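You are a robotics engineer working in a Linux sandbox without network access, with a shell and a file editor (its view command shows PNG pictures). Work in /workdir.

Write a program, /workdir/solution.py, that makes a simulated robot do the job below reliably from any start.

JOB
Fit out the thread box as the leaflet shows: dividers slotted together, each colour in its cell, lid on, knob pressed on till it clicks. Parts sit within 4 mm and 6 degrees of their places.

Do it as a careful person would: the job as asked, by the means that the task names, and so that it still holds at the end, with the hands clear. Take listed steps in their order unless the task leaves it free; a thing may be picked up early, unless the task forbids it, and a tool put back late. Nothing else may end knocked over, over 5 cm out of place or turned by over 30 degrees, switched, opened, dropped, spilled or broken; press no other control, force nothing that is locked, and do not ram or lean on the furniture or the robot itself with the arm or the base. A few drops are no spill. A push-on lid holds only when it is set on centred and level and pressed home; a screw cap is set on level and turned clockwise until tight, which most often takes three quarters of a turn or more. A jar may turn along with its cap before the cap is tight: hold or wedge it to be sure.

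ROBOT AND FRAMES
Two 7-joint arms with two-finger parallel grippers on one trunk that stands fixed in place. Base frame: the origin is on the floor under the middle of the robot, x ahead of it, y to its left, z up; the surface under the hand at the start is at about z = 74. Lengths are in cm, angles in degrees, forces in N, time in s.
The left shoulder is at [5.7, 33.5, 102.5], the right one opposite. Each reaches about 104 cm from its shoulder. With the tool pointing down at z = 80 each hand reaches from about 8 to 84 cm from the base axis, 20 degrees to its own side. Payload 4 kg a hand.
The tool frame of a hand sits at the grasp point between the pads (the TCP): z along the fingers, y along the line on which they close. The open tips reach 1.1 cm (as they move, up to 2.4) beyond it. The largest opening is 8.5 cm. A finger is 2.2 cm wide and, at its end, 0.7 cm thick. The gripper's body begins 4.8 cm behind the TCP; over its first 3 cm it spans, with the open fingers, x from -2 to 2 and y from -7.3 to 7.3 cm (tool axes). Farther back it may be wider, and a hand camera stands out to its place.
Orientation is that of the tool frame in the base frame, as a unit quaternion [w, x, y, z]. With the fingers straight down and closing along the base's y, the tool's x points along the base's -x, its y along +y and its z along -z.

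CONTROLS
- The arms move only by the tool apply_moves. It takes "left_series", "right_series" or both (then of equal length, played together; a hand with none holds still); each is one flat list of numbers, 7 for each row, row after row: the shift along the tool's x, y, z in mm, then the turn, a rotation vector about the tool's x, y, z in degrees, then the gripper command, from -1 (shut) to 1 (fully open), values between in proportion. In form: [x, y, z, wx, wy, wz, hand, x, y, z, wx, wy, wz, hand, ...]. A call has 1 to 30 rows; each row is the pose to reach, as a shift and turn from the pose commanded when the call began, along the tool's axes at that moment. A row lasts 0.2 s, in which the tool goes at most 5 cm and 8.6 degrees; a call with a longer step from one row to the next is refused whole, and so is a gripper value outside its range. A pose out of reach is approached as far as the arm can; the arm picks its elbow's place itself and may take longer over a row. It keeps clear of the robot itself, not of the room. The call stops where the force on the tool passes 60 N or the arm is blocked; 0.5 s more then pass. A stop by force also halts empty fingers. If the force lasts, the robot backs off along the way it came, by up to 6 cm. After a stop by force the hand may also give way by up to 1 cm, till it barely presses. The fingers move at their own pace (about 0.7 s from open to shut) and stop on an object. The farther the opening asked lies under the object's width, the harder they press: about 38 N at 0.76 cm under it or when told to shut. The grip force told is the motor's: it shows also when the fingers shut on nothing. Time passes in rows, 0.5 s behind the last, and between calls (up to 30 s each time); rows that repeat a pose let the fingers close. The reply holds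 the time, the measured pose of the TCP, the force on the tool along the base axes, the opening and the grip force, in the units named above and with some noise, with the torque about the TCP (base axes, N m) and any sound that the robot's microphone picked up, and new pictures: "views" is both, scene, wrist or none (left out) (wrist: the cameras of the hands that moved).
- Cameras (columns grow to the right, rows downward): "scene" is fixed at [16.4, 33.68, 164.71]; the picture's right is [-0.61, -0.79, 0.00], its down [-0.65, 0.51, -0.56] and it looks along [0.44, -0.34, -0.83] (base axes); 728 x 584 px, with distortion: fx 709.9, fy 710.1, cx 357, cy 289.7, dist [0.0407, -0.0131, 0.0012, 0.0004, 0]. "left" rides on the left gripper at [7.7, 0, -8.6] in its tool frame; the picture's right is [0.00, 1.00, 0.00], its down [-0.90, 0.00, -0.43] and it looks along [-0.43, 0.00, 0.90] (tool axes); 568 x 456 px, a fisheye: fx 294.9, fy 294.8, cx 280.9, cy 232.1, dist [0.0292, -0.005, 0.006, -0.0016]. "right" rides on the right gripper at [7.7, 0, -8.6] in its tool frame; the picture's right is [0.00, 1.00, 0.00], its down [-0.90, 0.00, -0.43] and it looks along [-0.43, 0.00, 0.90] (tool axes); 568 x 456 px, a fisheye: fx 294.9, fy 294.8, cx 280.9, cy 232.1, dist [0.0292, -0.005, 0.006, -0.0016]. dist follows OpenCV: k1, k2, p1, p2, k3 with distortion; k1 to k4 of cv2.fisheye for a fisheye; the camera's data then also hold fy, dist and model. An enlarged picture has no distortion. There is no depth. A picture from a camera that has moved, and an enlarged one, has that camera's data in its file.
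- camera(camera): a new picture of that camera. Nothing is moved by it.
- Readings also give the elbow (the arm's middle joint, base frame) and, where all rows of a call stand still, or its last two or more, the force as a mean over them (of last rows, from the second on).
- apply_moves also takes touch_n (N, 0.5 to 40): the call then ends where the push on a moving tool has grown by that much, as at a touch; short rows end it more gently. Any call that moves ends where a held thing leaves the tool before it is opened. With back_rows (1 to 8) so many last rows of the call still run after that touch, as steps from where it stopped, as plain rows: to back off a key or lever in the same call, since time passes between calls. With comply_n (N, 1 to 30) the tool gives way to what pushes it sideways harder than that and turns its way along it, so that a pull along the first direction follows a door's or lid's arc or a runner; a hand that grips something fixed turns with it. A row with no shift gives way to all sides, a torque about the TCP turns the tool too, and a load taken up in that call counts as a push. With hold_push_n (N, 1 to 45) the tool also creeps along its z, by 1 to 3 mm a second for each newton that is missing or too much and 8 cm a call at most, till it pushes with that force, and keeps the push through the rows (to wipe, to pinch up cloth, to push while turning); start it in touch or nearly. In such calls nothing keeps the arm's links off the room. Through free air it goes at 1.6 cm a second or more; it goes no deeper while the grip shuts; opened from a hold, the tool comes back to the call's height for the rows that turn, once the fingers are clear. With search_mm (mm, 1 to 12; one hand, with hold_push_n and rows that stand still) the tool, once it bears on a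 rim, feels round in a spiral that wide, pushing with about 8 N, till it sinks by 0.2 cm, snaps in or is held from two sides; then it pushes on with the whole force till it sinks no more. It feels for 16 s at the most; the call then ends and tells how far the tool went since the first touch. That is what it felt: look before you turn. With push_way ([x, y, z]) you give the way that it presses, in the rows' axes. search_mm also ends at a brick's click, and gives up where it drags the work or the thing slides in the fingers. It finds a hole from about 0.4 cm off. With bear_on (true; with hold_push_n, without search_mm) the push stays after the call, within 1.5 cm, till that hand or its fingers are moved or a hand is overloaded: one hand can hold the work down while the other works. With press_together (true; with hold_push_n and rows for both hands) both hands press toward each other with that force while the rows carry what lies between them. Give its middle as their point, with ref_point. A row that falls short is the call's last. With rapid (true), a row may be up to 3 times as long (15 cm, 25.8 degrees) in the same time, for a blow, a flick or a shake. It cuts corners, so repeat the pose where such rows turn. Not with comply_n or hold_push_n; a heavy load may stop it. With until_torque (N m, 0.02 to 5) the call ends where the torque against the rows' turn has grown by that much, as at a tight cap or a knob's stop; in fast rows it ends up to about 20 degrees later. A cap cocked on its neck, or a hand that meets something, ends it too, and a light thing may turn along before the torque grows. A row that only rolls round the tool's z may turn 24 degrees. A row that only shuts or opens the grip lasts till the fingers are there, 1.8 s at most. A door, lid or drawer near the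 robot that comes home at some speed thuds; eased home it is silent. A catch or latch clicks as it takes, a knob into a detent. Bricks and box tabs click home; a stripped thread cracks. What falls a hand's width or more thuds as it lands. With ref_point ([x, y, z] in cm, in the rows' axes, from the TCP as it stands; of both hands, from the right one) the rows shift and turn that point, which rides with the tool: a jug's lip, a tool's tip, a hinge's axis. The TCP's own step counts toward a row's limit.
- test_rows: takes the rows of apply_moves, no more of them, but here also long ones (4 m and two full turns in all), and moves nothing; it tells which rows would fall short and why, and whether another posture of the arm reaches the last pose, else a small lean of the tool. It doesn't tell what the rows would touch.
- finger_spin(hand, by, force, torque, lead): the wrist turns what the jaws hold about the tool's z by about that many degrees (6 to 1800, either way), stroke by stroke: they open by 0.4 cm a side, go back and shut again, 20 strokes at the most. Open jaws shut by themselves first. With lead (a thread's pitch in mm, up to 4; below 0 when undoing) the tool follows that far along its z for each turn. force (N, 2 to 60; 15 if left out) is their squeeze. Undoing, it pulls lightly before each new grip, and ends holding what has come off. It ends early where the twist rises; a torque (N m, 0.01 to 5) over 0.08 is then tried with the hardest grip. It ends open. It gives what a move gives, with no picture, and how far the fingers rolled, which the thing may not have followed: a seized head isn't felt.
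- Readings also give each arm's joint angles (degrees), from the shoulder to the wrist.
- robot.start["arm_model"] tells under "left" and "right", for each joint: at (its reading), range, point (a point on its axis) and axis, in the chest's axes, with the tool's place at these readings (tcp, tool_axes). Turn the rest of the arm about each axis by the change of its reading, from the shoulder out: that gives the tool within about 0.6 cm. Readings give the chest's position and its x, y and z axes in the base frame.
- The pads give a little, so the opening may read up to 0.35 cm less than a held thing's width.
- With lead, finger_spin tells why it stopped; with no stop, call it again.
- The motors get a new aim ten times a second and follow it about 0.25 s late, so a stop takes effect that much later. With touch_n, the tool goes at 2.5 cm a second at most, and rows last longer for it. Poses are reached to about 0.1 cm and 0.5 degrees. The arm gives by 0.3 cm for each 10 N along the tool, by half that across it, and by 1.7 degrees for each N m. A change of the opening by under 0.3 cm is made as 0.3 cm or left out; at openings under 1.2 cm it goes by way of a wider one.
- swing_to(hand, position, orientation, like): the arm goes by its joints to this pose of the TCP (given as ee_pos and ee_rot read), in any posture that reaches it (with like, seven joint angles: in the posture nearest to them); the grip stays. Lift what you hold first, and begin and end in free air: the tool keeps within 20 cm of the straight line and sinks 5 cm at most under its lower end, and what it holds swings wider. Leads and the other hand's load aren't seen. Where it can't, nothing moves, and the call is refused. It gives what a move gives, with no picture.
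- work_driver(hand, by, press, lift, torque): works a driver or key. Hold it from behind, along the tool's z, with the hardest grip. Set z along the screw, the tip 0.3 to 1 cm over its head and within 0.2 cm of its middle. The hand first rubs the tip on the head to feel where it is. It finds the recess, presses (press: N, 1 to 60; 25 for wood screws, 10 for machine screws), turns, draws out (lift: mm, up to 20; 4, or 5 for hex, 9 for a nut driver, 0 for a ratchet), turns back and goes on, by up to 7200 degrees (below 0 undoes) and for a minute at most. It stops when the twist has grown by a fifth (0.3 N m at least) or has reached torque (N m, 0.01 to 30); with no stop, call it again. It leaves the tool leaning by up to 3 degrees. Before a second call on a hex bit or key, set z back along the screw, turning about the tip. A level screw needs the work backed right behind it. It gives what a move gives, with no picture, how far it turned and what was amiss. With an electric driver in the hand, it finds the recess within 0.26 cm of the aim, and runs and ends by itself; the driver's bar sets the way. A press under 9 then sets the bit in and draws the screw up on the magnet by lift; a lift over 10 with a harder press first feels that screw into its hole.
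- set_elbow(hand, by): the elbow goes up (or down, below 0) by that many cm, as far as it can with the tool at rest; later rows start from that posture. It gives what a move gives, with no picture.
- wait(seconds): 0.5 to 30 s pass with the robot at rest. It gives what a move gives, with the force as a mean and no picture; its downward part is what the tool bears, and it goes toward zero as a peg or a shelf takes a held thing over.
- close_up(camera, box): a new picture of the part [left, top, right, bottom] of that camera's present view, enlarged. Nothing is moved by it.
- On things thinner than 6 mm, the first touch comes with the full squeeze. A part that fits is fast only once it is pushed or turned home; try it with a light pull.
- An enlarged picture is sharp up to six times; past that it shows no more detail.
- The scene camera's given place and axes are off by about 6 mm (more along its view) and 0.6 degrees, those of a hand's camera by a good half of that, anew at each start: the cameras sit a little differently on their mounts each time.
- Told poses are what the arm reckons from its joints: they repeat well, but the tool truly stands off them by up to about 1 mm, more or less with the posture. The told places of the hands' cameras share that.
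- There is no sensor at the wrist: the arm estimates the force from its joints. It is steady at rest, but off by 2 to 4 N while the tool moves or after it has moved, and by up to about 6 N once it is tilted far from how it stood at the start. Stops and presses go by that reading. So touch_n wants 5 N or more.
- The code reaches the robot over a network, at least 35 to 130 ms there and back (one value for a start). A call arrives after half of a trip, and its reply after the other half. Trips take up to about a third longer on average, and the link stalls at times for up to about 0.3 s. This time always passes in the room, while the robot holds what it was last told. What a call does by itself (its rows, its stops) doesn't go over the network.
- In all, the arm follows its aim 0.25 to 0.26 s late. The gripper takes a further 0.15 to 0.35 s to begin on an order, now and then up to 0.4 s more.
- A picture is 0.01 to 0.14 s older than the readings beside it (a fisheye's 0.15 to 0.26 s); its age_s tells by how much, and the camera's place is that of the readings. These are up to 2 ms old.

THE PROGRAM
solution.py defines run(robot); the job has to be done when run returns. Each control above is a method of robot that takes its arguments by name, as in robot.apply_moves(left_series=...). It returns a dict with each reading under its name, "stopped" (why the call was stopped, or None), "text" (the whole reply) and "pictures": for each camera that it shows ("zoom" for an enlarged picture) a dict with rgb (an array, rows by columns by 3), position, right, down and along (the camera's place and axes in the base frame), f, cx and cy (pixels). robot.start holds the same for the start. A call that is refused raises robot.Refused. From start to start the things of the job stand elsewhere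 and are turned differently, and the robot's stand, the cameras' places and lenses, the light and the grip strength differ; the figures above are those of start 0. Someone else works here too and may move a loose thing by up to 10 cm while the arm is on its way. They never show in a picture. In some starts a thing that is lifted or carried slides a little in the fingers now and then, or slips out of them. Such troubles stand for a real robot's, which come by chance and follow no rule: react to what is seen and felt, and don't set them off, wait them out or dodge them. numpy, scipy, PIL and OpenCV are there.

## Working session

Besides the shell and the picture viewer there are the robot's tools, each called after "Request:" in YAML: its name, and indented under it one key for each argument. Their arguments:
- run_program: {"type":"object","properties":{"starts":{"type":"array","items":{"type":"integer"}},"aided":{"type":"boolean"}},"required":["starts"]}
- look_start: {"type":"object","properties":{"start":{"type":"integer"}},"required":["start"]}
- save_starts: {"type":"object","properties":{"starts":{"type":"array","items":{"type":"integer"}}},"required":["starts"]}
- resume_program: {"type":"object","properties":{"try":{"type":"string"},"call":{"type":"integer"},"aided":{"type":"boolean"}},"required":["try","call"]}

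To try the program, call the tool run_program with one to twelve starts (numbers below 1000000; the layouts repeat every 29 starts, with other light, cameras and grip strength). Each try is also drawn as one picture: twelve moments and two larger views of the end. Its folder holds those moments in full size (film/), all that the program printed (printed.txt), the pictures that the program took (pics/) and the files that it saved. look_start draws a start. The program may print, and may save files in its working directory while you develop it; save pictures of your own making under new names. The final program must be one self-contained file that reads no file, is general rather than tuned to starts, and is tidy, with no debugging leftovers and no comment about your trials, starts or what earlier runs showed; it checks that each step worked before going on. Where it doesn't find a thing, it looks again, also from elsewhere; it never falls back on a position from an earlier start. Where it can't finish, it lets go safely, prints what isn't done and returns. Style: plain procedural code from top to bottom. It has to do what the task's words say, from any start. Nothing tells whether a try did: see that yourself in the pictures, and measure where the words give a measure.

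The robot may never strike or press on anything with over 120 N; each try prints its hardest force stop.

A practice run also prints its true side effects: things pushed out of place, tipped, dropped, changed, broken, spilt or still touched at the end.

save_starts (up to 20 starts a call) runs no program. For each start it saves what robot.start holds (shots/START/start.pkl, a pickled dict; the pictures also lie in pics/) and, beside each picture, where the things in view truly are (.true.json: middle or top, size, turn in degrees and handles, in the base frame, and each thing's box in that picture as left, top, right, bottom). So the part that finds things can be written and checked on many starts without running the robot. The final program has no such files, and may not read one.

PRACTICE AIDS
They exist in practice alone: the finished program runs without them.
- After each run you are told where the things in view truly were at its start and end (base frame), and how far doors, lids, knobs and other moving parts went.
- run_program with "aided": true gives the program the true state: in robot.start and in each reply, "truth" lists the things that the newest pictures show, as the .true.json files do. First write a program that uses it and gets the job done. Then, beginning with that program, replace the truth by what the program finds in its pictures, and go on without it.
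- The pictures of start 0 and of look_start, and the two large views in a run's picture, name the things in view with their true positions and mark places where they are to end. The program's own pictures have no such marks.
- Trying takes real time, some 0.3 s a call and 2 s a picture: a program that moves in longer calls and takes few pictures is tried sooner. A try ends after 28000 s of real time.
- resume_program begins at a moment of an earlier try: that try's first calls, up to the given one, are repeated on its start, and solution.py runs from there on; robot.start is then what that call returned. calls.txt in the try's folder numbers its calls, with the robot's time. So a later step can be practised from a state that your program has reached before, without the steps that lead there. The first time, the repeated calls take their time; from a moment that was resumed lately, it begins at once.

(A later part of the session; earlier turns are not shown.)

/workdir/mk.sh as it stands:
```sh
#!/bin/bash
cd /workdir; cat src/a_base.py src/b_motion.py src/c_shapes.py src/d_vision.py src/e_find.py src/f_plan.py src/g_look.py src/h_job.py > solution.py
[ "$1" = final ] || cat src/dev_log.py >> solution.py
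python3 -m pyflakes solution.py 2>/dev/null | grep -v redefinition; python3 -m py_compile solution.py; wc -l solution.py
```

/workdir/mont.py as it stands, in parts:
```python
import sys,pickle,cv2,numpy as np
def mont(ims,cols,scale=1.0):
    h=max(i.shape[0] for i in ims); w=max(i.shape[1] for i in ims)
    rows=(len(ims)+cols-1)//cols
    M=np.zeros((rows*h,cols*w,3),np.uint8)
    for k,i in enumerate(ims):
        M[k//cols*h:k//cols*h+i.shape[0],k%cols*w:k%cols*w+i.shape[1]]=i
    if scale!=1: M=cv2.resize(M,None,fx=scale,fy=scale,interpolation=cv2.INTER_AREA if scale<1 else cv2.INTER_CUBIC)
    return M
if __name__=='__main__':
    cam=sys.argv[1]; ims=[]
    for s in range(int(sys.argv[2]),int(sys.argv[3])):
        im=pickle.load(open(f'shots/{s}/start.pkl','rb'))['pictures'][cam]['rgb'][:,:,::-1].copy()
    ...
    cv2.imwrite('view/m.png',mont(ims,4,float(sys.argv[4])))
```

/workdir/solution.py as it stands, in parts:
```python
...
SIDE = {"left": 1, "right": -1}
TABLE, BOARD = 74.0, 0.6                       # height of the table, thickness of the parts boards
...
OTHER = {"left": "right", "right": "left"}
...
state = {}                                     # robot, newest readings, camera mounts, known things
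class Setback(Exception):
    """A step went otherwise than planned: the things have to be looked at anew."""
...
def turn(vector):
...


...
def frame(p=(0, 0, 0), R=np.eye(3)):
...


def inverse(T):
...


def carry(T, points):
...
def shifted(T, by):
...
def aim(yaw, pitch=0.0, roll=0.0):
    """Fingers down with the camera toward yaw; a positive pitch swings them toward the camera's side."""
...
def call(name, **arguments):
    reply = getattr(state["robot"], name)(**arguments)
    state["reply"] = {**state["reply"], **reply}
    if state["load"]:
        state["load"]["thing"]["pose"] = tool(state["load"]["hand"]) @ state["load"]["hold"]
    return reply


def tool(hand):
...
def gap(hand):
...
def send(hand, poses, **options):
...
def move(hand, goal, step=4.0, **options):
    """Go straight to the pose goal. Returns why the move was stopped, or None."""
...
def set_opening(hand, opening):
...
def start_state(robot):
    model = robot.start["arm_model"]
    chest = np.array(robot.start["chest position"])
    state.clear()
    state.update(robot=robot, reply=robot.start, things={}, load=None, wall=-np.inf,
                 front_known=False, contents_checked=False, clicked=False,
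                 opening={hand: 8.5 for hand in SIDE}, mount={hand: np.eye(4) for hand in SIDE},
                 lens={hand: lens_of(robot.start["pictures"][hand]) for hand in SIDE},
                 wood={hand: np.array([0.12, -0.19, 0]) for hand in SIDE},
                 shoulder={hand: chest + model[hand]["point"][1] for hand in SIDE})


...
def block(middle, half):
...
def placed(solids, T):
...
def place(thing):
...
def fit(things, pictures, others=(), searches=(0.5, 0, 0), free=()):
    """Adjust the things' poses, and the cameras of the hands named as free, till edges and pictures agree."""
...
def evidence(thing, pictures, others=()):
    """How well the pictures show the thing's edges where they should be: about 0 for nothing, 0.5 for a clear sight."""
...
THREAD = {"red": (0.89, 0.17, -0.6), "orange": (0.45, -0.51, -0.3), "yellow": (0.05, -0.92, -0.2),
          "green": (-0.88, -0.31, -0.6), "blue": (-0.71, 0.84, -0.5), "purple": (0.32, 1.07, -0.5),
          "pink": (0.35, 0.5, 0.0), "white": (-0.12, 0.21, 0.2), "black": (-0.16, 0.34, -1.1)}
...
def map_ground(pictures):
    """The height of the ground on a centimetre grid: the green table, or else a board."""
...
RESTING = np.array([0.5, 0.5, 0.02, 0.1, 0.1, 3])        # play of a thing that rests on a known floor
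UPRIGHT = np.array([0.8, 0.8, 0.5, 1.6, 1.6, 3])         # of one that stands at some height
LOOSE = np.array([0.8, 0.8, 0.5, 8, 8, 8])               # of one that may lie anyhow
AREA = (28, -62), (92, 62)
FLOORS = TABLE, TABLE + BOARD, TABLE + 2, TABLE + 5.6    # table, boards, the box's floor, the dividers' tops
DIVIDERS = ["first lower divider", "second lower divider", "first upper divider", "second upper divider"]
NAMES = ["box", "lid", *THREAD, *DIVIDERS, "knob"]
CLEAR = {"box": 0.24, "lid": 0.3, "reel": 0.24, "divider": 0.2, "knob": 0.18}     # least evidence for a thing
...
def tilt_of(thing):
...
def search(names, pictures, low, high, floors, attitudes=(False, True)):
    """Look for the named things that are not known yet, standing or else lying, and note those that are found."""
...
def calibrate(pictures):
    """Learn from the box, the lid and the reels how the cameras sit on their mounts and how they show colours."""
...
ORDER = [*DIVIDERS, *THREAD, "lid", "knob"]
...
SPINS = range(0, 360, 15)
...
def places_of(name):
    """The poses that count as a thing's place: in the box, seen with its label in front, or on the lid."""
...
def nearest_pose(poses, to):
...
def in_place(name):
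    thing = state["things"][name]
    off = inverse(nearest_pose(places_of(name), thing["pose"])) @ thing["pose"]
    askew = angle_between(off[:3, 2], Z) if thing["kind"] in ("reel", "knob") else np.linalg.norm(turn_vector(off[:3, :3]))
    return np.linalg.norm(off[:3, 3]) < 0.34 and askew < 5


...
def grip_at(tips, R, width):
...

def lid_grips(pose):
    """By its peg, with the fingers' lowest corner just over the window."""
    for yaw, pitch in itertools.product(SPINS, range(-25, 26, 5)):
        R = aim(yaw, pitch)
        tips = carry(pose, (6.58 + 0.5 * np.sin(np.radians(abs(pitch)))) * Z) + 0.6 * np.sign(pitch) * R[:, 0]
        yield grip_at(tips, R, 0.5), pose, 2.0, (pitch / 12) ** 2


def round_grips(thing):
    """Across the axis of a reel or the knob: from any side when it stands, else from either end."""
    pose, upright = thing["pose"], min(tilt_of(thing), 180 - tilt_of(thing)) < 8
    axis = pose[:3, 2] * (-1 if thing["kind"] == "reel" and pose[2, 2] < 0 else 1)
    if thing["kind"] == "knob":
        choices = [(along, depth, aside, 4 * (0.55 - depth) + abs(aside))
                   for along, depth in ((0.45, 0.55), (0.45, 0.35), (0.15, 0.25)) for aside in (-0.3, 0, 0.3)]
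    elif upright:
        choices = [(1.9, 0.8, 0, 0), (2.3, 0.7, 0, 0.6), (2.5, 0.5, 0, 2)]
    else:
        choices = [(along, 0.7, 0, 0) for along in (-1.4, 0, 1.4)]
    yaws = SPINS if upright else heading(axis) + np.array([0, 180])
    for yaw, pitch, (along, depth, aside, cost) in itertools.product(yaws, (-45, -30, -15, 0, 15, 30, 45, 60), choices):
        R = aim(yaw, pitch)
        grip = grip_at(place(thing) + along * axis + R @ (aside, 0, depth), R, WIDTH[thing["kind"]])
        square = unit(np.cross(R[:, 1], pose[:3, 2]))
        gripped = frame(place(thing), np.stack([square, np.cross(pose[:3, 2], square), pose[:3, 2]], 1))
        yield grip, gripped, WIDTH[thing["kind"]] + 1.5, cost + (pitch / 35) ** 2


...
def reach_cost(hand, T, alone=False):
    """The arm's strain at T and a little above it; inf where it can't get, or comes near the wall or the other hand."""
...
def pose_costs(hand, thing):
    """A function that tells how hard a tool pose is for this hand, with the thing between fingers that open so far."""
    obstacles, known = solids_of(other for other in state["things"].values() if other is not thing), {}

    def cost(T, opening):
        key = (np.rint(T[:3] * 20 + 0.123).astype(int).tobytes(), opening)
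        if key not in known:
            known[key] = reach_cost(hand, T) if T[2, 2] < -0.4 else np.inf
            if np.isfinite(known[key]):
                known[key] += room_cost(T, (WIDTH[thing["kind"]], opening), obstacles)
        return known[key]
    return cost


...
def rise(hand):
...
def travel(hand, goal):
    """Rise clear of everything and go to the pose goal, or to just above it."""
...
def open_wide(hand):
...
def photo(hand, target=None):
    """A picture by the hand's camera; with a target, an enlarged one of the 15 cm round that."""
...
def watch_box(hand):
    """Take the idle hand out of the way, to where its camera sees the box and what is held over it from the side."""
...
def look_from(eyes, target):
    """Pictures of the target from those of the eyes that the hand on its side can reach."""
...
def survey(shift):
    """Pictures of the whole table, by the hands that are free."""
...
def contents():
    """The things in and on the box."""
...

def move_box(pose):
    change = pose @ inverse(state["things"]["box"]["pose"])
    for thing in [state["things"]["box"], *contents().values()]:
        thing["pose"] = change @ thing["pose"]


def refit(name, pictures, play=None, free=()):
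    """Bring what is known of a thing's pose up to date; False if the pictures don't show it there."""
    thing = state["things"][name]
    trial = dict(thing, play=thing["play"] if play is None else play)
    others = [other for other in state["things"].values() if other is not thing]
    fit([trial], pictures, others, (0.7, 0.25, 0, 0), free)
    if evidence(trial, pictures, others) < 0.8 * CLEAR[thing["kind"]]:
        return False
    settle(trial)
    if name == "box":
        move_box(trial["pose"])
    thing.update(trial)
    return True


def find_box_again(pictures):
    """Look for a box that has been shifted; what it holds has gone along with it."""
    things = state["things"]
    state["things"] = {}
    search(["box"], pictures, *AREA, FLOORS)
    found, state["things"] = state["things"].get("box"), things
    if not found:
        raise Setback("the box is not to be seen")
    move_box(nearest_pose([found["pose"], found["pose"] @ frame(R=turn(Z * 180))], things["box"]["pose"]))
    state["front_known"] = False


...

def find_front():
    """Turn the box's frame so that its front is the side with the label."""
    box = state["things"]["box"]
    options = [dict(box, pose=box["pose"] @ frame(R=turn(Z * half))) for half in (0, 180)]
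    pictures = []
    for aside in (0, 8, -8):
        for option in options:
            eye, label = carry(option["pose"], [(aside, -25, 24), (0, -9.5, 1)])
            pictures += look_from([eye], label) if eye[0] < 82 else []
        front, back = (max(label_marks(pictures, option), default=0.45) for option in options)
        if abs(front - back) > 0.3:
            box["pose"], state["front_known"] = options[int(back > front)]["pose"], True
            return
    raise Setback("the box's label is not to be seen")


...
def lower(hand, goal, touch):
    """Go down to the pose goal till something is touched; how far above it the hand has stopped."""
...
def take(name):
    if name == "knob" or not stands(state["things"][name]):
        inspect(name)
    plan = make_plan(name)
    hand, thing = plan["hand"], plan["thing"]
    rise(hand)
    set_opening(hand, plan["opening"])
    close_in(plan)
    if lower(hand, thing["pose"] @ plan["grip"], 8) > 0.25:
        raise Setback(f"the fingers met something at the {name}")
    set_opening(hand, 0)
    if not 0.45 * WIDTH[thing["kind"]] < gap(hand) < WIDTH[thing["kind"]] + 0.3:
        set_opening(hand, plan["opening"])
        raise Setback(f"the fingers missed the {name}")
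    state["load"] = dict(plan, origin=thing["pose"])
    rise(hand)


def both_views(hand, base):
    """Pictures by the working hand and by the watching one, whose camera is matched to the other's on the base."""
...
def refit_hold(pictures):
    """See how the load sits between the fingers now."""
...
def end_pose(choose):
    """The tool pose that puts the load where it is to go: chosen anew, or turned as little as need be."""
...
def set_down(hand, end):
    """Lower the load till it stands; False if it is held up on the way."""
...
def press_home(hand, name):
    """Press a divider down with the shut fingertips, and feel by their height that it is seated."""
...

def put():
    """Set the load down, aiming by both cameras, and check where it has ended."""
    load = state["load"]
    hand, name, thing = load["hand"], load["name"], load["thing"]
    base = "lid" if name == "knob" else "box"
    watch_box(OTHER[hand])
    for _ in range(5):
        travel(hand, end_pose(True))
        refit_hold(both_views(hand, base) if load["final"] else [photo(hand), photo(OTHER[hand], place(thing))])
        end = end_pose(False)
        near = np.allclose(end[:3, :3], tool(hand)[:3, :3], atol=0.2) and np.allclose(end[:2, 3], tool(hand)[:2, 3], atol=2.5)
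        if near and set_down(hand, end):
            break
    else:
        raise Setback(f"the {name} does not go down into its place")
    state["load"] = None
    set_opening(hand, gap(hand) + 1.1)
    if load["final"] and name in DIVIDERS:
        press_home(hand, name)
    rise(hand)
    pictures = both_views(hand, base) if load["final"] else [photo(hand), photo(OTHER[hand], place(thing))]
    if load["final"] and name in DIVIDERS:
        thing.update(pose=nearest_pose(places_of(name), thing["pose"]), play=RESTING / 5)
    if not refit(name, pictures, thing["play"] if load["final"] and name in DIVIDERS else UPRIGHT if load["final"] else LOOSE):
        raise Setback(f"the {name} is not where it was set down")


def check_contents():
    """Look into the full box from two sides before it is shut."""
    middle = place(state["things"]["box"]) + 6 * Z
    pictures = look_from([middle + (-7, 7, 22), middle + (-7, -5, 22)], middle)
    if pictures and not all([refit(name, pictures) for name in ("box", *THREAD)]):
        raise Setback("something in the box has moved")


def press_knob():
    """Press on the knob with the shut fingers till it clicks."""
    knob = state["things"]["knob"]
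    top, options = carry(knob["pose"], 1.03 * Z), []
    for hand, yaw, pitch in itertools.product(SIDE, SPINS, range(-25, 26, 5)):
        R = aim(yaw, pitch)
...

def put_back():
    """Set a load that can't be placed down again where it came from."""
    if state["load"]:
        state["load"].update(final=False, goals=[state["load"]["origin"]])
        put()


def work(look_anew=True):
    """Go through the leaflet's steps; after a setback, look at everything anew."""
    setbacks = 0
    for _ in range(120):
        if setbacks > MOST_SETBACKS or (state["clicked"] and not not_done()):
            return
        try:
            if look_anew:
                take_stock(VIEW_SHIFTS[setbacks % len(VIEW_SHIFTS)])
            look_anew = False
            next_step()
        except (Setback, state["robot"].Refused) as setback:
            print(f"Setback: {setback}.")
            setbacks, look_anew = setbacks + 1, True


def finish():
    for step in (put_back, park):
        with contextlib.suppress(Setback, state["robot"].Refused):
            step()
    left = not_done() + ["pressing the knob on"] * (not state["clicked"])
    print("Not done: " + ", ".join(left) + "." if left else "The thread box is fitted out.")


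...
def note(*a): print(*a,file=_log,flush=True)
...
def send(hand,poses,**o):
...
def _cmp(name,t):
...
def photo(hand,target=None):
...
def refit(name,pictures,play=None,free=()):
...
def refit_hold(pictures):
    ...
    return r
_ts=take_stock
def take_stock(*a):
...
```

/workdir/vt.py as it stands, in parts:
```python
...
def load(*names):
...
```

```bash
cd /workdir; cat > w3.py <<'E'
import pickle,glob,numpy as np,cv2
from mont import mont
ims=[]
for f in glob.glob('runs/011_start0/*.pkl'):
    L=pickle.load(open(f,'rb'))
    for l in L:
        if 'box' in l and l['tag'].startswith('lid') and l['pic']['f']>1500: 
            p=l['pic']; print(l['tag'],l['box'],p['position'],p['along']); ims.append(p['rgb'][:,:,::-1].copy())
cv2.imwrite('view/m.png',mont(ims[:4],4,0.55))
E
python3 w3.py
```

```text
lid_z [255, 205, 304, 255] [ 69.83 -36.23 105.09] [-0.0107 -0.0061 -0.9999]
lid_z [257, 205, 310, 258] [ 69.54 -19.28  95.26] [-0.0042 -0.771  -0.6369]
lid_z [321, 108, 383, 169] [ 75.15 -27.    96.94] [-0.6342 -0.415  -0.6525]
```

View /workdir/view/m.png

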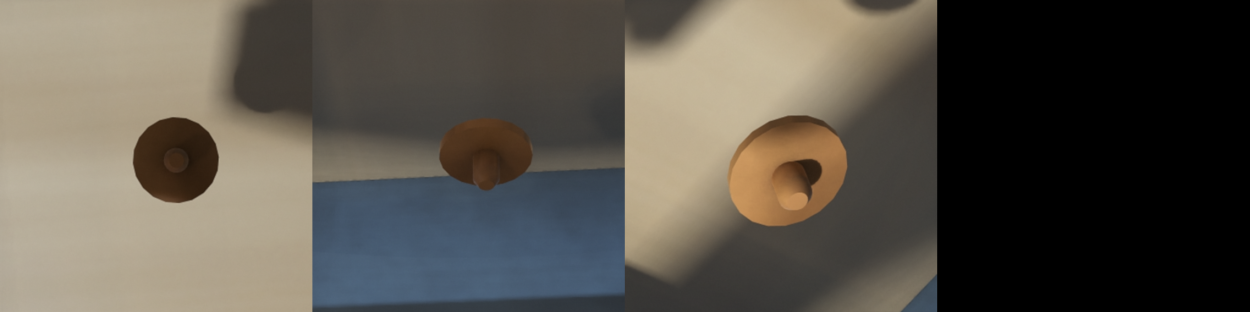

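```bash
cd /workdir; cat > ed.py <<'E'
def sub(f,a,b,n=1):
    s=open(f'/workdir/src/{f}.py').read(); assert s.count(a)>=1,(f,a)
    assert n!=1 or s.count(a)==1,(f,a,s.count(a)); open(f'/workdir/src/{f}.py','w').write(s.replace(a,b))
def cut(f,a,b,new):
    s=open(f'/workdir/src/{f}.py').read(); i=s.index(a); j=s.index(b,i) if b else len(s); open(f'/workdir/src/{f}.py','w').write(s[:i]+new+s[j:])
E
python3 - <<'E'
from ed import *
sub('b_motion','''    if state["load"]:
        state["load"]["thing"]''','''    state["heard"] += reply["text"].partition("heard:")[2]
    if state["load"]:
        state["load"]["thing"]''')
sub('b_motion','''things={}, load=None, wall=-np.inf,
                 front_known=False, contents_checked=False, clicked=False,''','''things={}, done=[], load=None, heard="",
                 wall=-np.inf, front_known=False, contents_checked=False,''')
sub('e_find','''FLOORS = TABLE, TABLE + BOARD, TABLE + 2, TABLE + 5.6    # table, boards, the box's floor, the dividers' tops''',
'''FLOORS = [TABLE + z for z in (0, BOARD, 2, 5.6, 8.45)]   # table, boards, the box's floor, the dividers' tops, the lid on the box''')
sub('f_plan','''    return np.linalg.norm(off[:3, 3]) < 0.34 and askew < 5
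''','''    if name == "lid":      # its skirt can only be down if it is round the walls
        return np.linalg.norm(off[:2, 3]) < 1 and abs(off[2, 3]) < 0.34 and askew < 5 and tilt_of(thing) < 2
    return np.linalg.norm(off[:3, 3]) < 0.34 and askew < 5
''')
cut('f_plan','def lid_grips(','def round_grips(','''def lid_grips(pose):
    """By its peg, with the fingers' lowest corner on the collar."""
    for yaw, pitch in itertools.product(SPINS, range(-25, 26, 5)):
        R = aim(yaw, pitch)
        tips = carry(pose, (6.45 + 0.6 * np.sin(np.radians(abs(pitch)))) * Z) + 0.5 * np.sign(pitch) * R[:, 0]
        yield grip_at(tips, R, 0.5), pose, 1.5, (pitch / 8) ** 2


''')
sub('f_plan','''if other is not thing), {}

''','''if other is not thing), {}
    if thing["kind"] != "lid" and "lid" in state["things"]:
        obstacles += placed([block((0, 0, 6.3), (8, 8, 0.12))], state["things"]["lid"]["pose"])      # its window

''')
cut('g_look','def move_box(','def refit(','''def base_name():
    """What shows where the box is: the box itself, or its lid once that covers it."""
    return "lid" if "lid" in state["done"] else "box"


def move_box(pose):
    """Note a new pose of the base; the box and all that it holds go along."""
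    change = pose @ inverse(state["things"][base_name()]["pose"])
    for thing in [state["things"]["box"], *contents().values()]:
        thing["pose"] = change @ thing["pose"]


''')
sub('g_look','''    if name == "box":
        move_box''','''    if name == base_name():
        move_box''')
cut('g_look','def find_box_again(','def find_front(','''def confirm(name, pictures):
    """See where a thing has ended: in its place, if the pictures bear that out about as well as any pose near it."""
    thing, others = state["things"][name], [other for key, other in state["things"].items() if key != name]
    there = dict(thing, pose=nearest_pose(places_of(name), thing["pose"]), play=RESTING / 4)
    fit([there], pictures, others, (0.2, 0, 0))
    found = refit(name, pictures, UPRIGHT)
    if evidence(there, pictures, others) < max(0.8 * CLEAR[thing["kind"]], found * evidence(thing, pictures, others) - 0.06):
        return found
    thing.update(there, play=RESTING)
    return True


def find_box_again(pictures):
    """Look for a box that has been shifted."""
    things, base = state["things"], base_name()
    state["things"] = {}
    search([base], pictures, *AREA, [TABLE + 2 * (base == "lid")])
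    found, state["things"] = state["things"].get(base), things
    if not found:
        raise Setback("the box is not to be seen")
    move_box(nearest_pose([found["pose"] @ frame(R=turn(Z * spin)) for spin in range(0, 360, 90)], things[base]["pose"]))


def first_look(pictures):
    things = state["things"]
    calibrate(pictures)
    if "box" not in things:
        raise Setback("the box is not to be seen")
    search(NAMES, pictures, *AREA, FLOORS[:2])
    map_ground(pictures)
    state["wall"] = min(place(thing)[1] - 9 * (thing["kind"] == "lid") for thing in things.values()) - 11
    for pair in (DIVIDERS[:2], DIVIDERS[2:]):
        if all(name in things for name in pair):
            things.update(zip(pair, sorted((things[name] for name in pair), key=lambda thing: place(thing)[0])))


def recheck(names, pictures):
    """Forget those of these things that the pictures don't show, and take up again the steps that have come undone."""
    for name in names:
        if not (confirm if name in state["done"] else refit)(name, pictures):
            del state["things"][name]
        if name in state["done"] and not (name in state["things"] and in_place(name)):
            state["done"].remove(name)


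def take_stock(shift):
    """Survey the table: check the things that are known and look for the others."""
    things, pictures, base = state["things"], survey(shift), base_name()
    if "box" not in things:
        return first_look(pictures)
    if not refit(base, pictures):
        find_box_again(pictures)
    if not state["load"]:
        recheck([name for name in ORDER if name in things and (name not in state["done"] or (name in THREAD and base == "box"))], pictures)
        middle = place(things["box"])[:2]
        search(NAMES, pictures, middle - 12, middle + 12, FLOORS[2:4] if base == "box" else FLOORS[4:])
        search(NAMES, pictures, *AREA, FLOORS[:2])


''')
sub('h_job','''    if lower(hand, thing["pose"] @ plan["grip"], 8) > 0.25:''','''    sink = 0.25 * (name == "lid")
    if lower(hand, shifted(thing["pose"] @ plan["grip"], -sink * Z), 8) > sink + 0.25:''')
cut('h_job','def put():','def put_back(','''def put():
    """Set the load down, aiming by both cameras, and check where it has ended."""
    load = state["load"]
    hand, name, thing = load["hand"], load["name"], load["thing"]
    watch_box(OTHER[hand])
    state["heard"] = ""
    for _ in range(5):
        travel(hand, end_pose(True))
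        refit_hold(both_views(hand, base_name()) if load["final"] else [photo(hand), photo(OTHER[hand], place(thing))])
        end = end_pose(False)
        near = np.allclose(end[:3, :3], tool(hand)[:3, :3], atol=0.2) and np.allclose(end[:2, 3], tool(hand)[:2, 3], atol=2.5)
        if near and set_down(hand, end):
            break
    else:
        raise Setback(f"the {name} does not go down into its place")
    state["load"] = None
    set_opening(hand, gap(hand) + 1.1)
    if load["final"] and name in DIVIDERS:
        press_home(hand, name)
    rise(hand)
    if not load["final"]:
        found = refit(name, [photo(hand), photo(OTHER[hand], place(thing))], LOOSE)
    elif name == "lid":
        found = both_views(hand, "lid")
    else:
        found = confirm(name, both_views(hand, base_name()))
    if not found:
        raise Setback(f"the {name} is not where it was set down")


def check_contents():
    """Look into the full box from two sides before it is shut."""
    middle = place(state["things"]["box"]) + 6 * Z
    pictures = look_from([middle + (-7, 7, 22), middle + (-7, -5, 22)], middle)
    if not (pictures and refit("box", pictures)):
        raise Setback("the box is no longer where it was")
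    recheck(THREAD, pictures)
    state["contents_checked"] = THREAD.keys() <= set(state["done"])


def press_knob():
    """Press on the knob with the shut fingers till it clicks."""
    top, options = carry(state["things"]["knob"]["pose"], 1.03 * Z), []
    for hand, yaw, pitch in itertools.product(SIDE, SPINS, range(-25, 26, 5)):
        R = aim(yaw, pitch)
        T = grip_at(top + R @ (0.9 * np.sign(pitch), 0, 0), R, 0)
        options.append((reach_cost(hand, T) + (pitch / 10) ** 2 + 0.2 * np.linalg.norm((T - tool(hand))[:3, 0]), hand, T))
    _, hand, T = min(options, key=lambda option: option[0])
    watch_box(OTHER[hand])
    rise(hand)
    set_opening(hand, 0)
    travel(hand, T)
    lower(hand, shifted(T, -0.3 * Z), 6)
    for force in (27, 34):
        if "snap" not in state["heard"]:
            send(hand, [tool(hand)] * 10, hold_push_n=force, push_way=(-T[2, :3]).tolist())
    move(hand, shifted(tool(hand), 5 * Z), step=1)
    open_wide(hand)
    if not (confirm("knob", both_views(hand, "lid")) and in_place("knob") and "snap" in state["heard"]):
        raise Setback("the knob has not clicked on")


def not_done():
    return [name for name in ORDER if name not in state["done"]]


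def next_step():
    """Do the next thing that the leaflet asks for."""
    name = not_done()[0]
    if state["load"]:
        put()
    elif not state["front_known"]:
        find_front()
    elif name not in state["things"]:
        raise Setback(f"the {name} is not to be seen")
    elif in_place(name):
        if name == "knob":
            press_knob()
        state["done"].append(name)
    elif name == "lid" and not state["contents_checked"]:
        check_contents()
    else:
        take(name)


''')
sub('h_job','''or (state["clicked"] and not not_done()):''','''or not not_done():''')
sub('h_job','''    left = not_done() + ["pressing the knob on"] * (not state["clicked"])
    print("Not done: " + ", ".join(left) + "." if left else''','''    print("Not done: " + ", ".join(not_done()) + "." if not_done() else''')
sub('h_job','range(120)','range(150)')
sub('dev_log','_ts=take_stock','''_cf=confirm
def confirm(name,pictures):
    ok=_cf(name,pictures); t=state['things'][name]
    note('   confirm',ok,in_place(name),f"ev{evidence(t,pictures,state['things'].values()):.2f}",_cmp(name,t)); return ok
_ts=take_stock''')
E
./mk.sh; grep -n "clicked\|heard" solution.py | cut -c1-150; grep -h "heard" runs/018*/trace.txt | sed 's/.*heard/heard/' | sort | uniq -c
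```

```text
1569 solution.py
100:    state["heard"] += reply["text"].partition("heard:")[2]
208:    state.update(robot=robot, reply=robot.start, things={}, done=[], load=None, heard="",
1379:    state["heard"] = ""
1428:        if "snap" not in state["heard"]:
1432:    if not (confirm("knob", both_views(hand, "lid")) and in_place("knob") and "snap" in state["heard"]):
1433:        raise Setback("the knob has not clicked on")
      2 heard: snap
```

Request:
run_program:
  starts: [0,1,2,3,7,11,16,20,27]
  aided: true

```text
start 0: the program ran to its end; ended at 749 s after 400 calls; force stops 0; side effects: none; picture: runs/019_start0/film.png
truly, at the start (base frame, cm): thread box middle [63.0, -8.0, 76.8], turned -74.0 degrees; slotted divider middle [69.9, 23.2, 76.4], turned -90.0 degrees; slotted divider middle [73.7, 23.2, 76.4], turned -90.0 degrees; slotted divider middle [77.5, 23.2, 76.4], turned -90.0 degrees; slotted divider middle [81.3, 23.2, 76.4], turned -90.0 degrees; red reel middle [53.2, 9.4, 77.5], turned -90.0 degrees; orange reel middle [59.6, 25.8, 77.5], turned 0.0 degrees; yellow reel middle [55.0, 34.3, 77.5], turned -169.0 degrees; green reel middle [55.6, -38.0, 77.5], turned -174.0 degrees; blue reel middle [65.3, 34.0, 77.5], turned -30.0 degrees; purple reel middle [54.6, -28.1, 77.5], turned -119.0 degrees; pink reel middle [63.3, 19.9, 77.5], turned -90.0 degrees; white reel middle [54.5, 18.1, 77.5], turned 87.0 degrees; black reel middle [52.5, 27.4, 77.5], turned 43.0 degrees; window lid middle [69.7, -36.3, 78.2], turned -86.0 degrees; lid knob middle [51.7, -47.2, 75.7], turned 43.0 degrees
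truly, at the end (base frame, cm): 
The thread box is fitted out.

start 1: the program ran to its end; ended at 914 s after 487 calls; force stops 0; side effects: none; picture: runs/019_start1/film.png
truly, at the start (base frame, cm): thread box middle [67.2, -9.8, 76.8], turned -8.0 degrees; slotted divider middle [69.9, 18.2, 76.4], turned -90.0 degrees; slotted divider middle [73.7, 18.2, 76.4], turned -90.0 degrees; slotted divider middle [77.5, 18.2, 76.4], turned -90.0 degrees; slotted divider middle [81.3, 18.2, 76.4], turned -90.0 degrees; red reel middle [59.7, 7.2, 77.5], turned -77.0 degrees; orange reel middle [63.3, 28.2, 77.5], turned -90.0 degrees; yellow reel middle [55.5, 22.3, 77.5], turned -31.0 degrees; green reel middle [62.3, -38.2, 77.5], turned -123.0 degrees; blue reel middle [53.1, 7.5, 77.5], turned 88.0 degrees; purple reel middle [60.9, -46.8, 77.5], turned -34.0 degrees; pink reel middle [47.6, 15.3, 75.7], turned 90.0 degrees; white reel middle [55.3, 28.4, 77.5], turned 39.0 degrees; black reel middle [63.3, 21.6, 77.5], turned -90.0 degrees; window lid middle [78.4, -44.6, 78.2], turned 114.0 degrees; lid knob middle [48.6, -48.9, 75.1], turned -6.0 degrees
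truly, at the end (base frame, cm): 
Setback: the lid is no longer where it was.
Setback: stopped in row 3 (right hand): the held thing left the tool; the commanded pose is now the measured one.
The thread box is fitted out.

start 2: the program ran to its end; ended at 1119 s after 615 calls; force stops 0; side effects: none; picture: runs/019_start2/film.png
truly, at the start (base frame, cm): thread box middle [72.1, 5.7, 76.8], turned -94.0 degrees; slotted divider middle [74.9, 33.2, 76.4], turned -90.0 degrees; slotted divider middle [78.7, 33.2, 76.4], turned -90.0 degrees; slotted divider middle [82.5, 33.2, 76.4], turned -90.0 degrees; slotted divider middle [86.3, 33.2, 76.4], turned -90.0 degrees; red reel middle [60.7, 34.4, 77.5], turned -134.0 degrees; orange reel middle [68.3, 43.2, 77.5], turned -90.0 degrees; yellow reel middle [58.8, 41.9, 77.5], turned -155.0 degrees; green reel middle [64.5, -14.3, 77.5], turned -114.0 degrees; blue reel middle [63.5, 22.9, 77.5], turned 135.0 degrees; purple reel middle [59.0, -42.2, 75.7], turned 175.0 degrees; pink reel middle [68.3, 29.9, 77.5], turned -90.0 degrees; white reel middle [52.3, 26.6, 75.7], turned 96.0 degrees; black reel middle [68.3, 36.6, 77.5], turned -90.0 degrees; window lid middle [75.0, -32.5, 78.2], turned 81.0 degrees; lid knob middle [59.3, -13.7, 75.7], turned -27.0 degrees
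truly, at the end (base frame, cm): thread box middle [71.5, 6.4, 76.8], turned -95.0 degrees; slotted divider middle [74.2, 6.1, 77.8], turned -95.0 degrees; slotted divider middle [68.8, 6.5, 77.8], turned -95.0 degrees; slotted divider middle [71.3, 3.6, 77.8], turned -4.0 degrees; slotted divider middle [71.7, 9.0, 77.8], turned -5.0 degrees; red reel middle [77.3, 11.4, 78.9], turned -139.0 degrees; orange reel middle [76.8, 5.8, 78.9], turned -80.0 degrees; yellow reel middle [76.4, 0.6, 78.9], turned -161.0 degrees; green reel middle [71.9, 11.8, 78.9], turned -118.0 degrees; blue reel middle [71.5, 6.4, 78.9], turned 121.0 degrees; purple reel middle [71.0, 1.0, 78.9], turned 50.0 degrees; pink reel middle [66.5, 12.2, 78.9], turned -80.0 degrees; white reel middle [66.1, 6.8, 78.9], turned 136.0 degrees; black reel middle [65.7, 1.4, 78.9], turned -95.0 degrees; window lid middle [71.5, 6.5, 79.6], turned 86.0 degrees; lid knob middle [71.5, 6.5, 83.6], turned -33.0 degrees
Setback: the fingers met something at the purple.
Setback: stopped in row 9 (right hand): the arm was blocked (upper arm on something outside); the commanded pose is now the measured one.
The thread box is fitted out.

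start 3: the program ran to its end; ended at 743 s after 392 calls; force stops 0; side effects: pressed on wallx- with the arm or base; picture: runs/019_start3/film.png
truly, at the start (base frame, cm): thread box middle [70.9, 9.5, 76.8], turned 169.0 degrees; slotted divider middle [74.9, 38.2, 76.4], turned -90.0 degrees; slotted divider middle [78.7, 38.2, 76.4], turned -90.0 degrees; slotted divider middle [82.5, 38.2, 76.4], turned -90.0 degrees; slotted divider middle [86.3, 38.2, 76.4], turned -90.0 degrees; red reel middle [60.8, 41.6, 77.5], turned -90.0 degrees; orange reel middle [66.5, 49.0, 77.5], turned 35.0 degrees; yellow reel middle [59.2, 50.1, 77.5], turned -117.0 degrees; green reel middle [59.5, -34.1, 76.9], turned -112.0 degrees; blue reel middle [68.2, 26.0, 77.5], turned -52.0 degrees; purple reel middle [48.8, -30.1, 75.7], turned -88.0 degrees; pink reel middle [69.9, 38.5, 77.5], turned 171.0 degrees; white reel middle [62.1, 34.5, 77.5], turned -74.0 degrees; black reel middle [61.9, 25.9, 77.5], turned 84.0 degrees; window lid middle [74.5, -26.9, 78.2], turned -96.0 degrees; lid knob middle [60.5, -23.8, 75.7], turned 26.0 degrees
truly, at the end (base frame, cm): thread box middle [70.3, 9.6, 76.8], turned 170.0 degrees; slotted divider middle [69.7, 7.0, 77.8], turned 170.0 degrees; slotted divider middle [70.8, 12.3, 77.8], turned -11.0 degrees; slotted divider middle [67.6, 10.1, 77.8], turned -100.0 degrees; slotted divider middle [72.9, 9.2, 77.8], turned -101.0 degrees; red reel middle [74.6, 3.3, 78.9], turned -85.0 degrees; orange reel middle [69.4, 4.3, 78.9], turned 40.0 degrees; yellow reel middle [64.0, 5.3, 78.9], turned -113.0 degrees; green reel middle [59.5, -34.1, 76.9], turned -112.0 degrees; blue reel middle [67.9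, 26.1, 77.5], turned -52.0 degrees; purple reel middle [48.8, -30.1, 75.7], turned -88.0 degrees; pink reel middle [69.7, 38.6, 77.5], turned 171.0 degrees; white reel middle [61.9, 34.6, 77.5], turned -74.0 degrees; black reel middle [61.7, 26.0, 77.5], turned 84.0 degrees; window lid middle [74.5, -26.9, 78.2], turned -96.0 degrees; lid knob middle [60.5, -23.8, 75.7], turned 26.0 degrees
Setback: the fingers met something at the green.
Setback: the fingers met something at the green.
Setback: the fingers met something at the green.
Setback: the fingers met something at the green.
Setback: the fingers met something at the green.
Not done: green, blue, purple, pink, white, black, lid, knob.

start 7: the program ran to its end; ended at 938 s after 518 calls; force stops 0; side effects: none; picture: runs/019_start7/film.png
truly, at the start (base frame, cm): thread box middle [69.4, -4.7, 76.8], turned 100.0 degrees; slotted divider middle [69.9, 23.2, 76.4], turned -90.0 degrees; slotted divider middle [73.7, 23.2, 76.4], turned -90.0 degrees; slotted divider middle [77.5, 23.2, 76.4], turned -90.0 degrees; slotted divider middle [81.3, 23.2, 76.4], turned -90.0 degrees; red reel middle [53.9, 13.5, 77.5], turned -93.0 degrees; orange reel middle [63.3, 33.2, 77.5], turned -90.0 degrees; yellow reel middle [55.8, 33.2, 77.5], turned -90.0 degrees; green reel middle [59.8, -24.7, 77.5], turned -150.0 degrees; blue reel middle [61.7, 10.8, 77.5], turned 0.0 degrees; purple reel middle [60.0, -40.1, 77.5], turned 113.0 degrees; pink reel middle [63.3, 17.8, 77.5], turned -33.0 degrees; white reel middle [54.8, 23.5, 77.5], turned 10.0 degrees; black reel middle [61.6, 24.7, 77.5], turned 56.0 degrees; window lid middle [74.9, -38.8, 78.2], turned -170.0 degrees; lid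 knob middle [53.8, -48.0, 75.1], turned 164.0 degrees
truly, at the end (base frame, cm): thread box middle [68.5, -4.4, 76.8], turned 100.0 degrees; slotted divider middle [65.8, -4.9, 77.8], turned -80.0 degrees; slotted divider middle [71.1, -3.9, 77.8], turned -80.0 degrees; slotted divider middle [68.0, -1.8, 77.8], turned 11.0 degrees; slotted divider middle [68.9, -7.1, 77.8], turned 11.0 degrees; red reel middle [64.1, -10.7, 78.9], turned -117.0 degrees; orange reel middle [63.1, -5.4, 78.9], turned -96.0 degrees; yellow reel middle [62.2, -0.1, 78.9], turned -95.0 degrees; green reel middle [69.4, -9.6, 78.9], turned -155.0 degrees; blue reel middle [68.5, -4.5, 78.9], turned 9.0 degrees; purple reel middle [67.7, 0.9, 78.9], turned 122.0 degrees; pink reel middle [74.7, -8.8, 78.9], turned -8.0 degrees; white reel middle [73.9, -3.5, 78.9], turned 5.0 degrees; black reel middle [72.9, 1.8, 78.9], turned 49.0 degrees; window lid middle [68.5, -4.5, 79.6], turned -170.0 degrees; lid knob middle [68.5, -4.5, 83.6], turned 173.0 degrees
Setback: the red is no longer where it was.
The thread box is fitted out.

start 11: the program ran to its end; ended at 1067 s after 532 calls; force stops 0; side effects: none; picture: runs/019_start11/film.png
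truly, at the start (base frame, cm): thread box middle [65.5, 6.6, 76.8], turned -93.0 degrees; slotted divider middle [69.9, 33.2, 76.4], turned -90.0 degrees; slotted divider middle [73.7, 33.2, 76.4], turned -90.0 degrees; slotted divider middle [77.5, 33.2, 76.4], turned -90.0 degrees; slotted divider middle [81.3, 33.2, 76.4], turned -90.0 degrees; red reel middle [55.8, 36.5, 77.5], turned -90.0 degrees; orange reel middle [63.6, 39.8, 77.5], turned 42.0 degrees; yellow reel middle [55.8, 43.2, 77.5], turned -90.0 degrees; green reel middle [56.3, -34.0, 77.5], turned -76.0 degrees; blue reel middle [64.3, 20.3, 77.5], turned -59.0 degrees; purple reel middle [57.4, -10.5, 77.5], turned 104.0 degrees; pink reel middle [57.1, 29.1, 77.5], turned 28.0 degrees; white reel middle [54.3, 22.8, 77.5], turned -98.0 degrees; black reel middle [64.2, 33.7, 77.5], turned 108.0 degrees; window lid middle [73.3, -25.6, 78.2], turned -96.0 degrees; lid knob middle [54.3, -21.9, 75.7], turned 91.0 degrees
truly, at the end (base frame, cm): 
Setback: the orange is no longer where it was.
Setback: the blue slipped out of the fingers.
The thread box is fitted out.

start 16: the program ran to its end; ended at 769 s after 420 calls; force stops 0; side effects: none; picture: runs/019_start16/film.png
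truly, at the start (base frame, cm): thread box middle [62.7, 5.1, 76.8], turned -91.0 degrees; slotted divider middle [64.9, 33.2, 76.4], turned -90.0 degrees; slotted divider middle [68.7, 33.2, 76.4], turned -90.0 degrees; slotted divider middle [72.5, 33.2, 76.4], turned -90.0 degrees; slotted divider middle [76.3, 33.2, 76.4], turned -90.0 degrees; red reel middle [51.0, 34.8, 77.5], turned 9.0 degrees; orange reel middle [59.2, 42.8, 77.5], turned 59.0 degrees; yellow reel middle [50.8, 43.2, 77.5], turned -90.0 degrees; green reel middle [51.3, -19.8, 77.5], turned -90.0 degrees; blue reel middle [58.9, 16.7, 77.2], turned 19.0 degrees; purple reel middle [49.9, -31.2, 77.5], turned -169.0 degrees; pink reel middle [58.3, 29.9, 77.5], turned -90.0 degrees; white reel middle [50.5, 22.8, 77.5], turned -79.0 degrees; black reel middle [58.3, 36.6, 77.5], turned -90.0 degrees; window lid middle [65.2, -30.0, 78.2], turned 7.0 degrees; lid knob middle [35.3, -34.8, 75.1], turned -50.0 degrees
truly, at the end (base frame, cm): thread box middle [62.5, 5.5, 76.8], turned -92.0 degrees; slotted divider middle [65.2, 5.3, 77.8], turned -92.0 degrees; slotted divider middle [59.8, 5.5, 77.8], turned -92.0 degrees; slotted divider middle [62.4, 2.7, 77.8], turned -2.0 degrees; slotted divider middle [62.7, 8.1, 77.8], turned -2.0 degrees; red reel middle [68.1, 10.5, 78.9], turned 7.0 degrees; orange reel middle [67.8, 5.1, 78.9], turned 56.0 degrees; yellow reel middle [67.6, -0.1, 78.9], turned -92.0 degrees; green reel middle [62.7, 10.9, 78.9], turned -93.0 degrees; blue reel middle [62.5, 5.5, 78.9], turned 24.0 degrees; purple reel middle [62.2, 0.1, 78.9], turned -171.0 degrees; pink reel middle [57.3, 11.0, 78.9], turned -92.0 degrees; white reel middle [57.0, 5.7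, 78.9], turned -81.0 degrees; black reel middle [56.7, 0.2, 78.9], turned -92.0 degrees; window lid middle [62.5, 5.6, 79.6], turned -3.0 degrees; lid knob middle [62.5, 5.6, 83.6], turned -68.0 degrees
The thread box is fitted out.

start 20: the program ran to its end; ended at 830 s after 467 calls; force stops 0; side effects: none; picture: runs/019_start20/film.png
truly, at the start (base frame, cm): thread box middle [68.8, 5.2, 76.8], turned -90.0 degrees; slotted divider middle [69.9, 33.2, 76.4], turned -90.0 degrees; slotted divider middle [73.7, 33.2, 76.4], turned -90.0 degrees; slotted divider middle [77.5, 33.2, 76.4], turned -90.0 degrees; slotted divider middle [81.3, 33.2, 76.4], turned -90.0 degrees; red reel middle [55.8, 36.5, 77.5], turned -90.0 degrees; orange reel middle [58.5, 43.5, 77.5], turned -54.0 degrees; yellow reel middle [62.5, 26.4, 77.5], turned 116.0 degrees; green reel middle [55.2, -33.2, 77.5], turned -84.0 degrees; blue reel middle [61.0, 16.7, 77.2], turned -76.0 degrees; purple reel middle [54.4, -16.5, 77.5], turned 119.0 degrees; pink reel middle [52.7, 16.2, 76.9], turned 43.0 degrees; white reel middle [55.8, 26.3, 77.5], turned -2.0 degrees; black reel middle [65.2, 39.0, 77.5], turned 99.0 degrees; window lid middle [69.9, -21.1, 78.2], turned -87.0 degrees; lid knob middle [55.1, -24.6, 75.7], turned -57.0 degrees
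truly, at the end (base frame, cm): thread box middle [68.3, 5.7, 76.8], turned -90.0 degrees; slotted divider middle [71.0, 5.7, 77.8], turned -90.0 degrees; slotted divider middle [65.6, 5.7, 77.8], turned -90.0 degrees; slotted divider middle [68.3, 3.0, 77.8], turned -180.0 degrees; slotted divider middle [68.3, 8.4, 77.8], turned -1.0 degrees; red reel middle [73.6, 11.2, 78.9], turned -89.0 degrees; orange reel middle [73.7, 5.7, 78.9], turned -53.0 degrees; yellow reel middle [73.8, 0.3, 78.9], turned 116.0 degrees; green reel middle [68.4, 11.2, 78.9], turned -84.0 degrees; blue reel middle [61.0, 17.3, 77.1], turned -85.0 degrees; purple reel middle [54.4, -16.5, 77.5], turned 119.0 degrees; pink reel middle [52.7, 16.2, 76.9], turned 43.0 degrees; white reel middle [55.8, 26.3, 77.5], turned -2.0 degrees; black reel middle [65.2, 39.0, 77.5], turned 99.0 degrees; window lid middle [69.9, -21.1, 78.2], turned -87.0 degrees; lid knob middle [55.1, -24.6, 75.7], turned -57.0 degrees
Setback: the blue does not go down into its place.
Setback: the blue does not go down into its place.
Setback: the blue does not go down into its place.
Setback: the blue does not go down into its place.
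Setback: the blue does not go down into its place.
Not done: blue, purple, pink, white, black, lid, knob.

start 27: the program ran to its end; ended at 1271 s after 694 calls; force stops 0; side effects: none; picture: runs/019_start27/film.png
truly, at the start (base frame, cm): thread box middle [61.2, 0.9, 76.8], turned -179.0 degrees; slotted divider middle [64.9, 28.2, 76.4], turned -90.0 degrees; slotted divider middle [68.7, 28.2, 76.4], turned -90.0 degrees; slotted divider middle [72.5, 28.2, 76.4], turned -90.0 degrees; slotted divider middle [76.3, 28.2, 76.4], turned -90.0 degrees; red reel middle [42.3, 31.2, 75.7], turned -93.0 degrees; orange reel middle [58.3, 38.2, 77.5], turned -90.0 degrees; yellow reel middle [48.8, 38.3, 77.5], turned -17.0 degrees; green reel middle [42.4, -40.1, 75.7], turned -90.0 degrees; blue reel middle [58.2, 14.9, 77.5], turned -164.0 degrees; purple reel middle [49.5, -17.1, 77.5], turned -179.0 degrees; pink reel middle [57.0, 23.2, 77.5], turned -91.0 degrees; white reel middle [49.7, 19.1, 77.5], turned -7.0 degrees; black reel middle [58.2, 29.7, 77.5], turned 111.0 degrees; window lid middle [68.1, -28.1, 78.2], turned -90.0 degrees; lid knob middle [54.7, -47.0, 75.1], turned -151.0 degrees
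truly, at the end (base frame, cm): thread box middle [62.0, 1.1, 76.8], turned -178.0 degrees; slotted divider middle [62.1, -1.6, 77.8], turned -178.0 degrees; slotted divider middle [61.9, 3.8, 77.8], turned -178.0 degrees; slotted divider middle [59.3, 1.0, 77.8], turned -88.0 degrees; slotted divider middle [64.6, 1.2, 77.8], turned -88.0 degrees; red reel middle [67.6, -4.1, 78.9], turned -116.0 degrees; orange reel middle [62.1, -4.3, 78.9], turned -88.0 degrees; yellow reel middle [56.7, -4.5, 78.9], turned -14.0 degrees; green reel middle [67.3, 1.4, 78.9], turned -44.0 degrees; blue reel middle [61.9, 1.1, 78.9], turned -161.0 degrees; purple reel middle [56.6, 0.9, 78.9], turned -177.0 degrees; pink reel middle [67.2, 6.8, 78.9], turned -90.0 degrees; white reel middle [61.9, 6.6, 78.9], turned -4.0 degrees; black reel middle [56.3, 6.3, 78.9], turned 113.0 degrees; window lid middle [62.1, 0.9, 79.6], turned -88.0 degrees; lid knob middle [54.7, -47.0, 75.1], turned -151.0 degrees
Setback: row 1 steps farther than a row can; nothing moved.
Setback: the green is no longer where it was.
Setback: no hand can get at the knob.
Setback: no hand can get at the knob.
Setback: no hand can get at the knob.
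Not done: knob.
```

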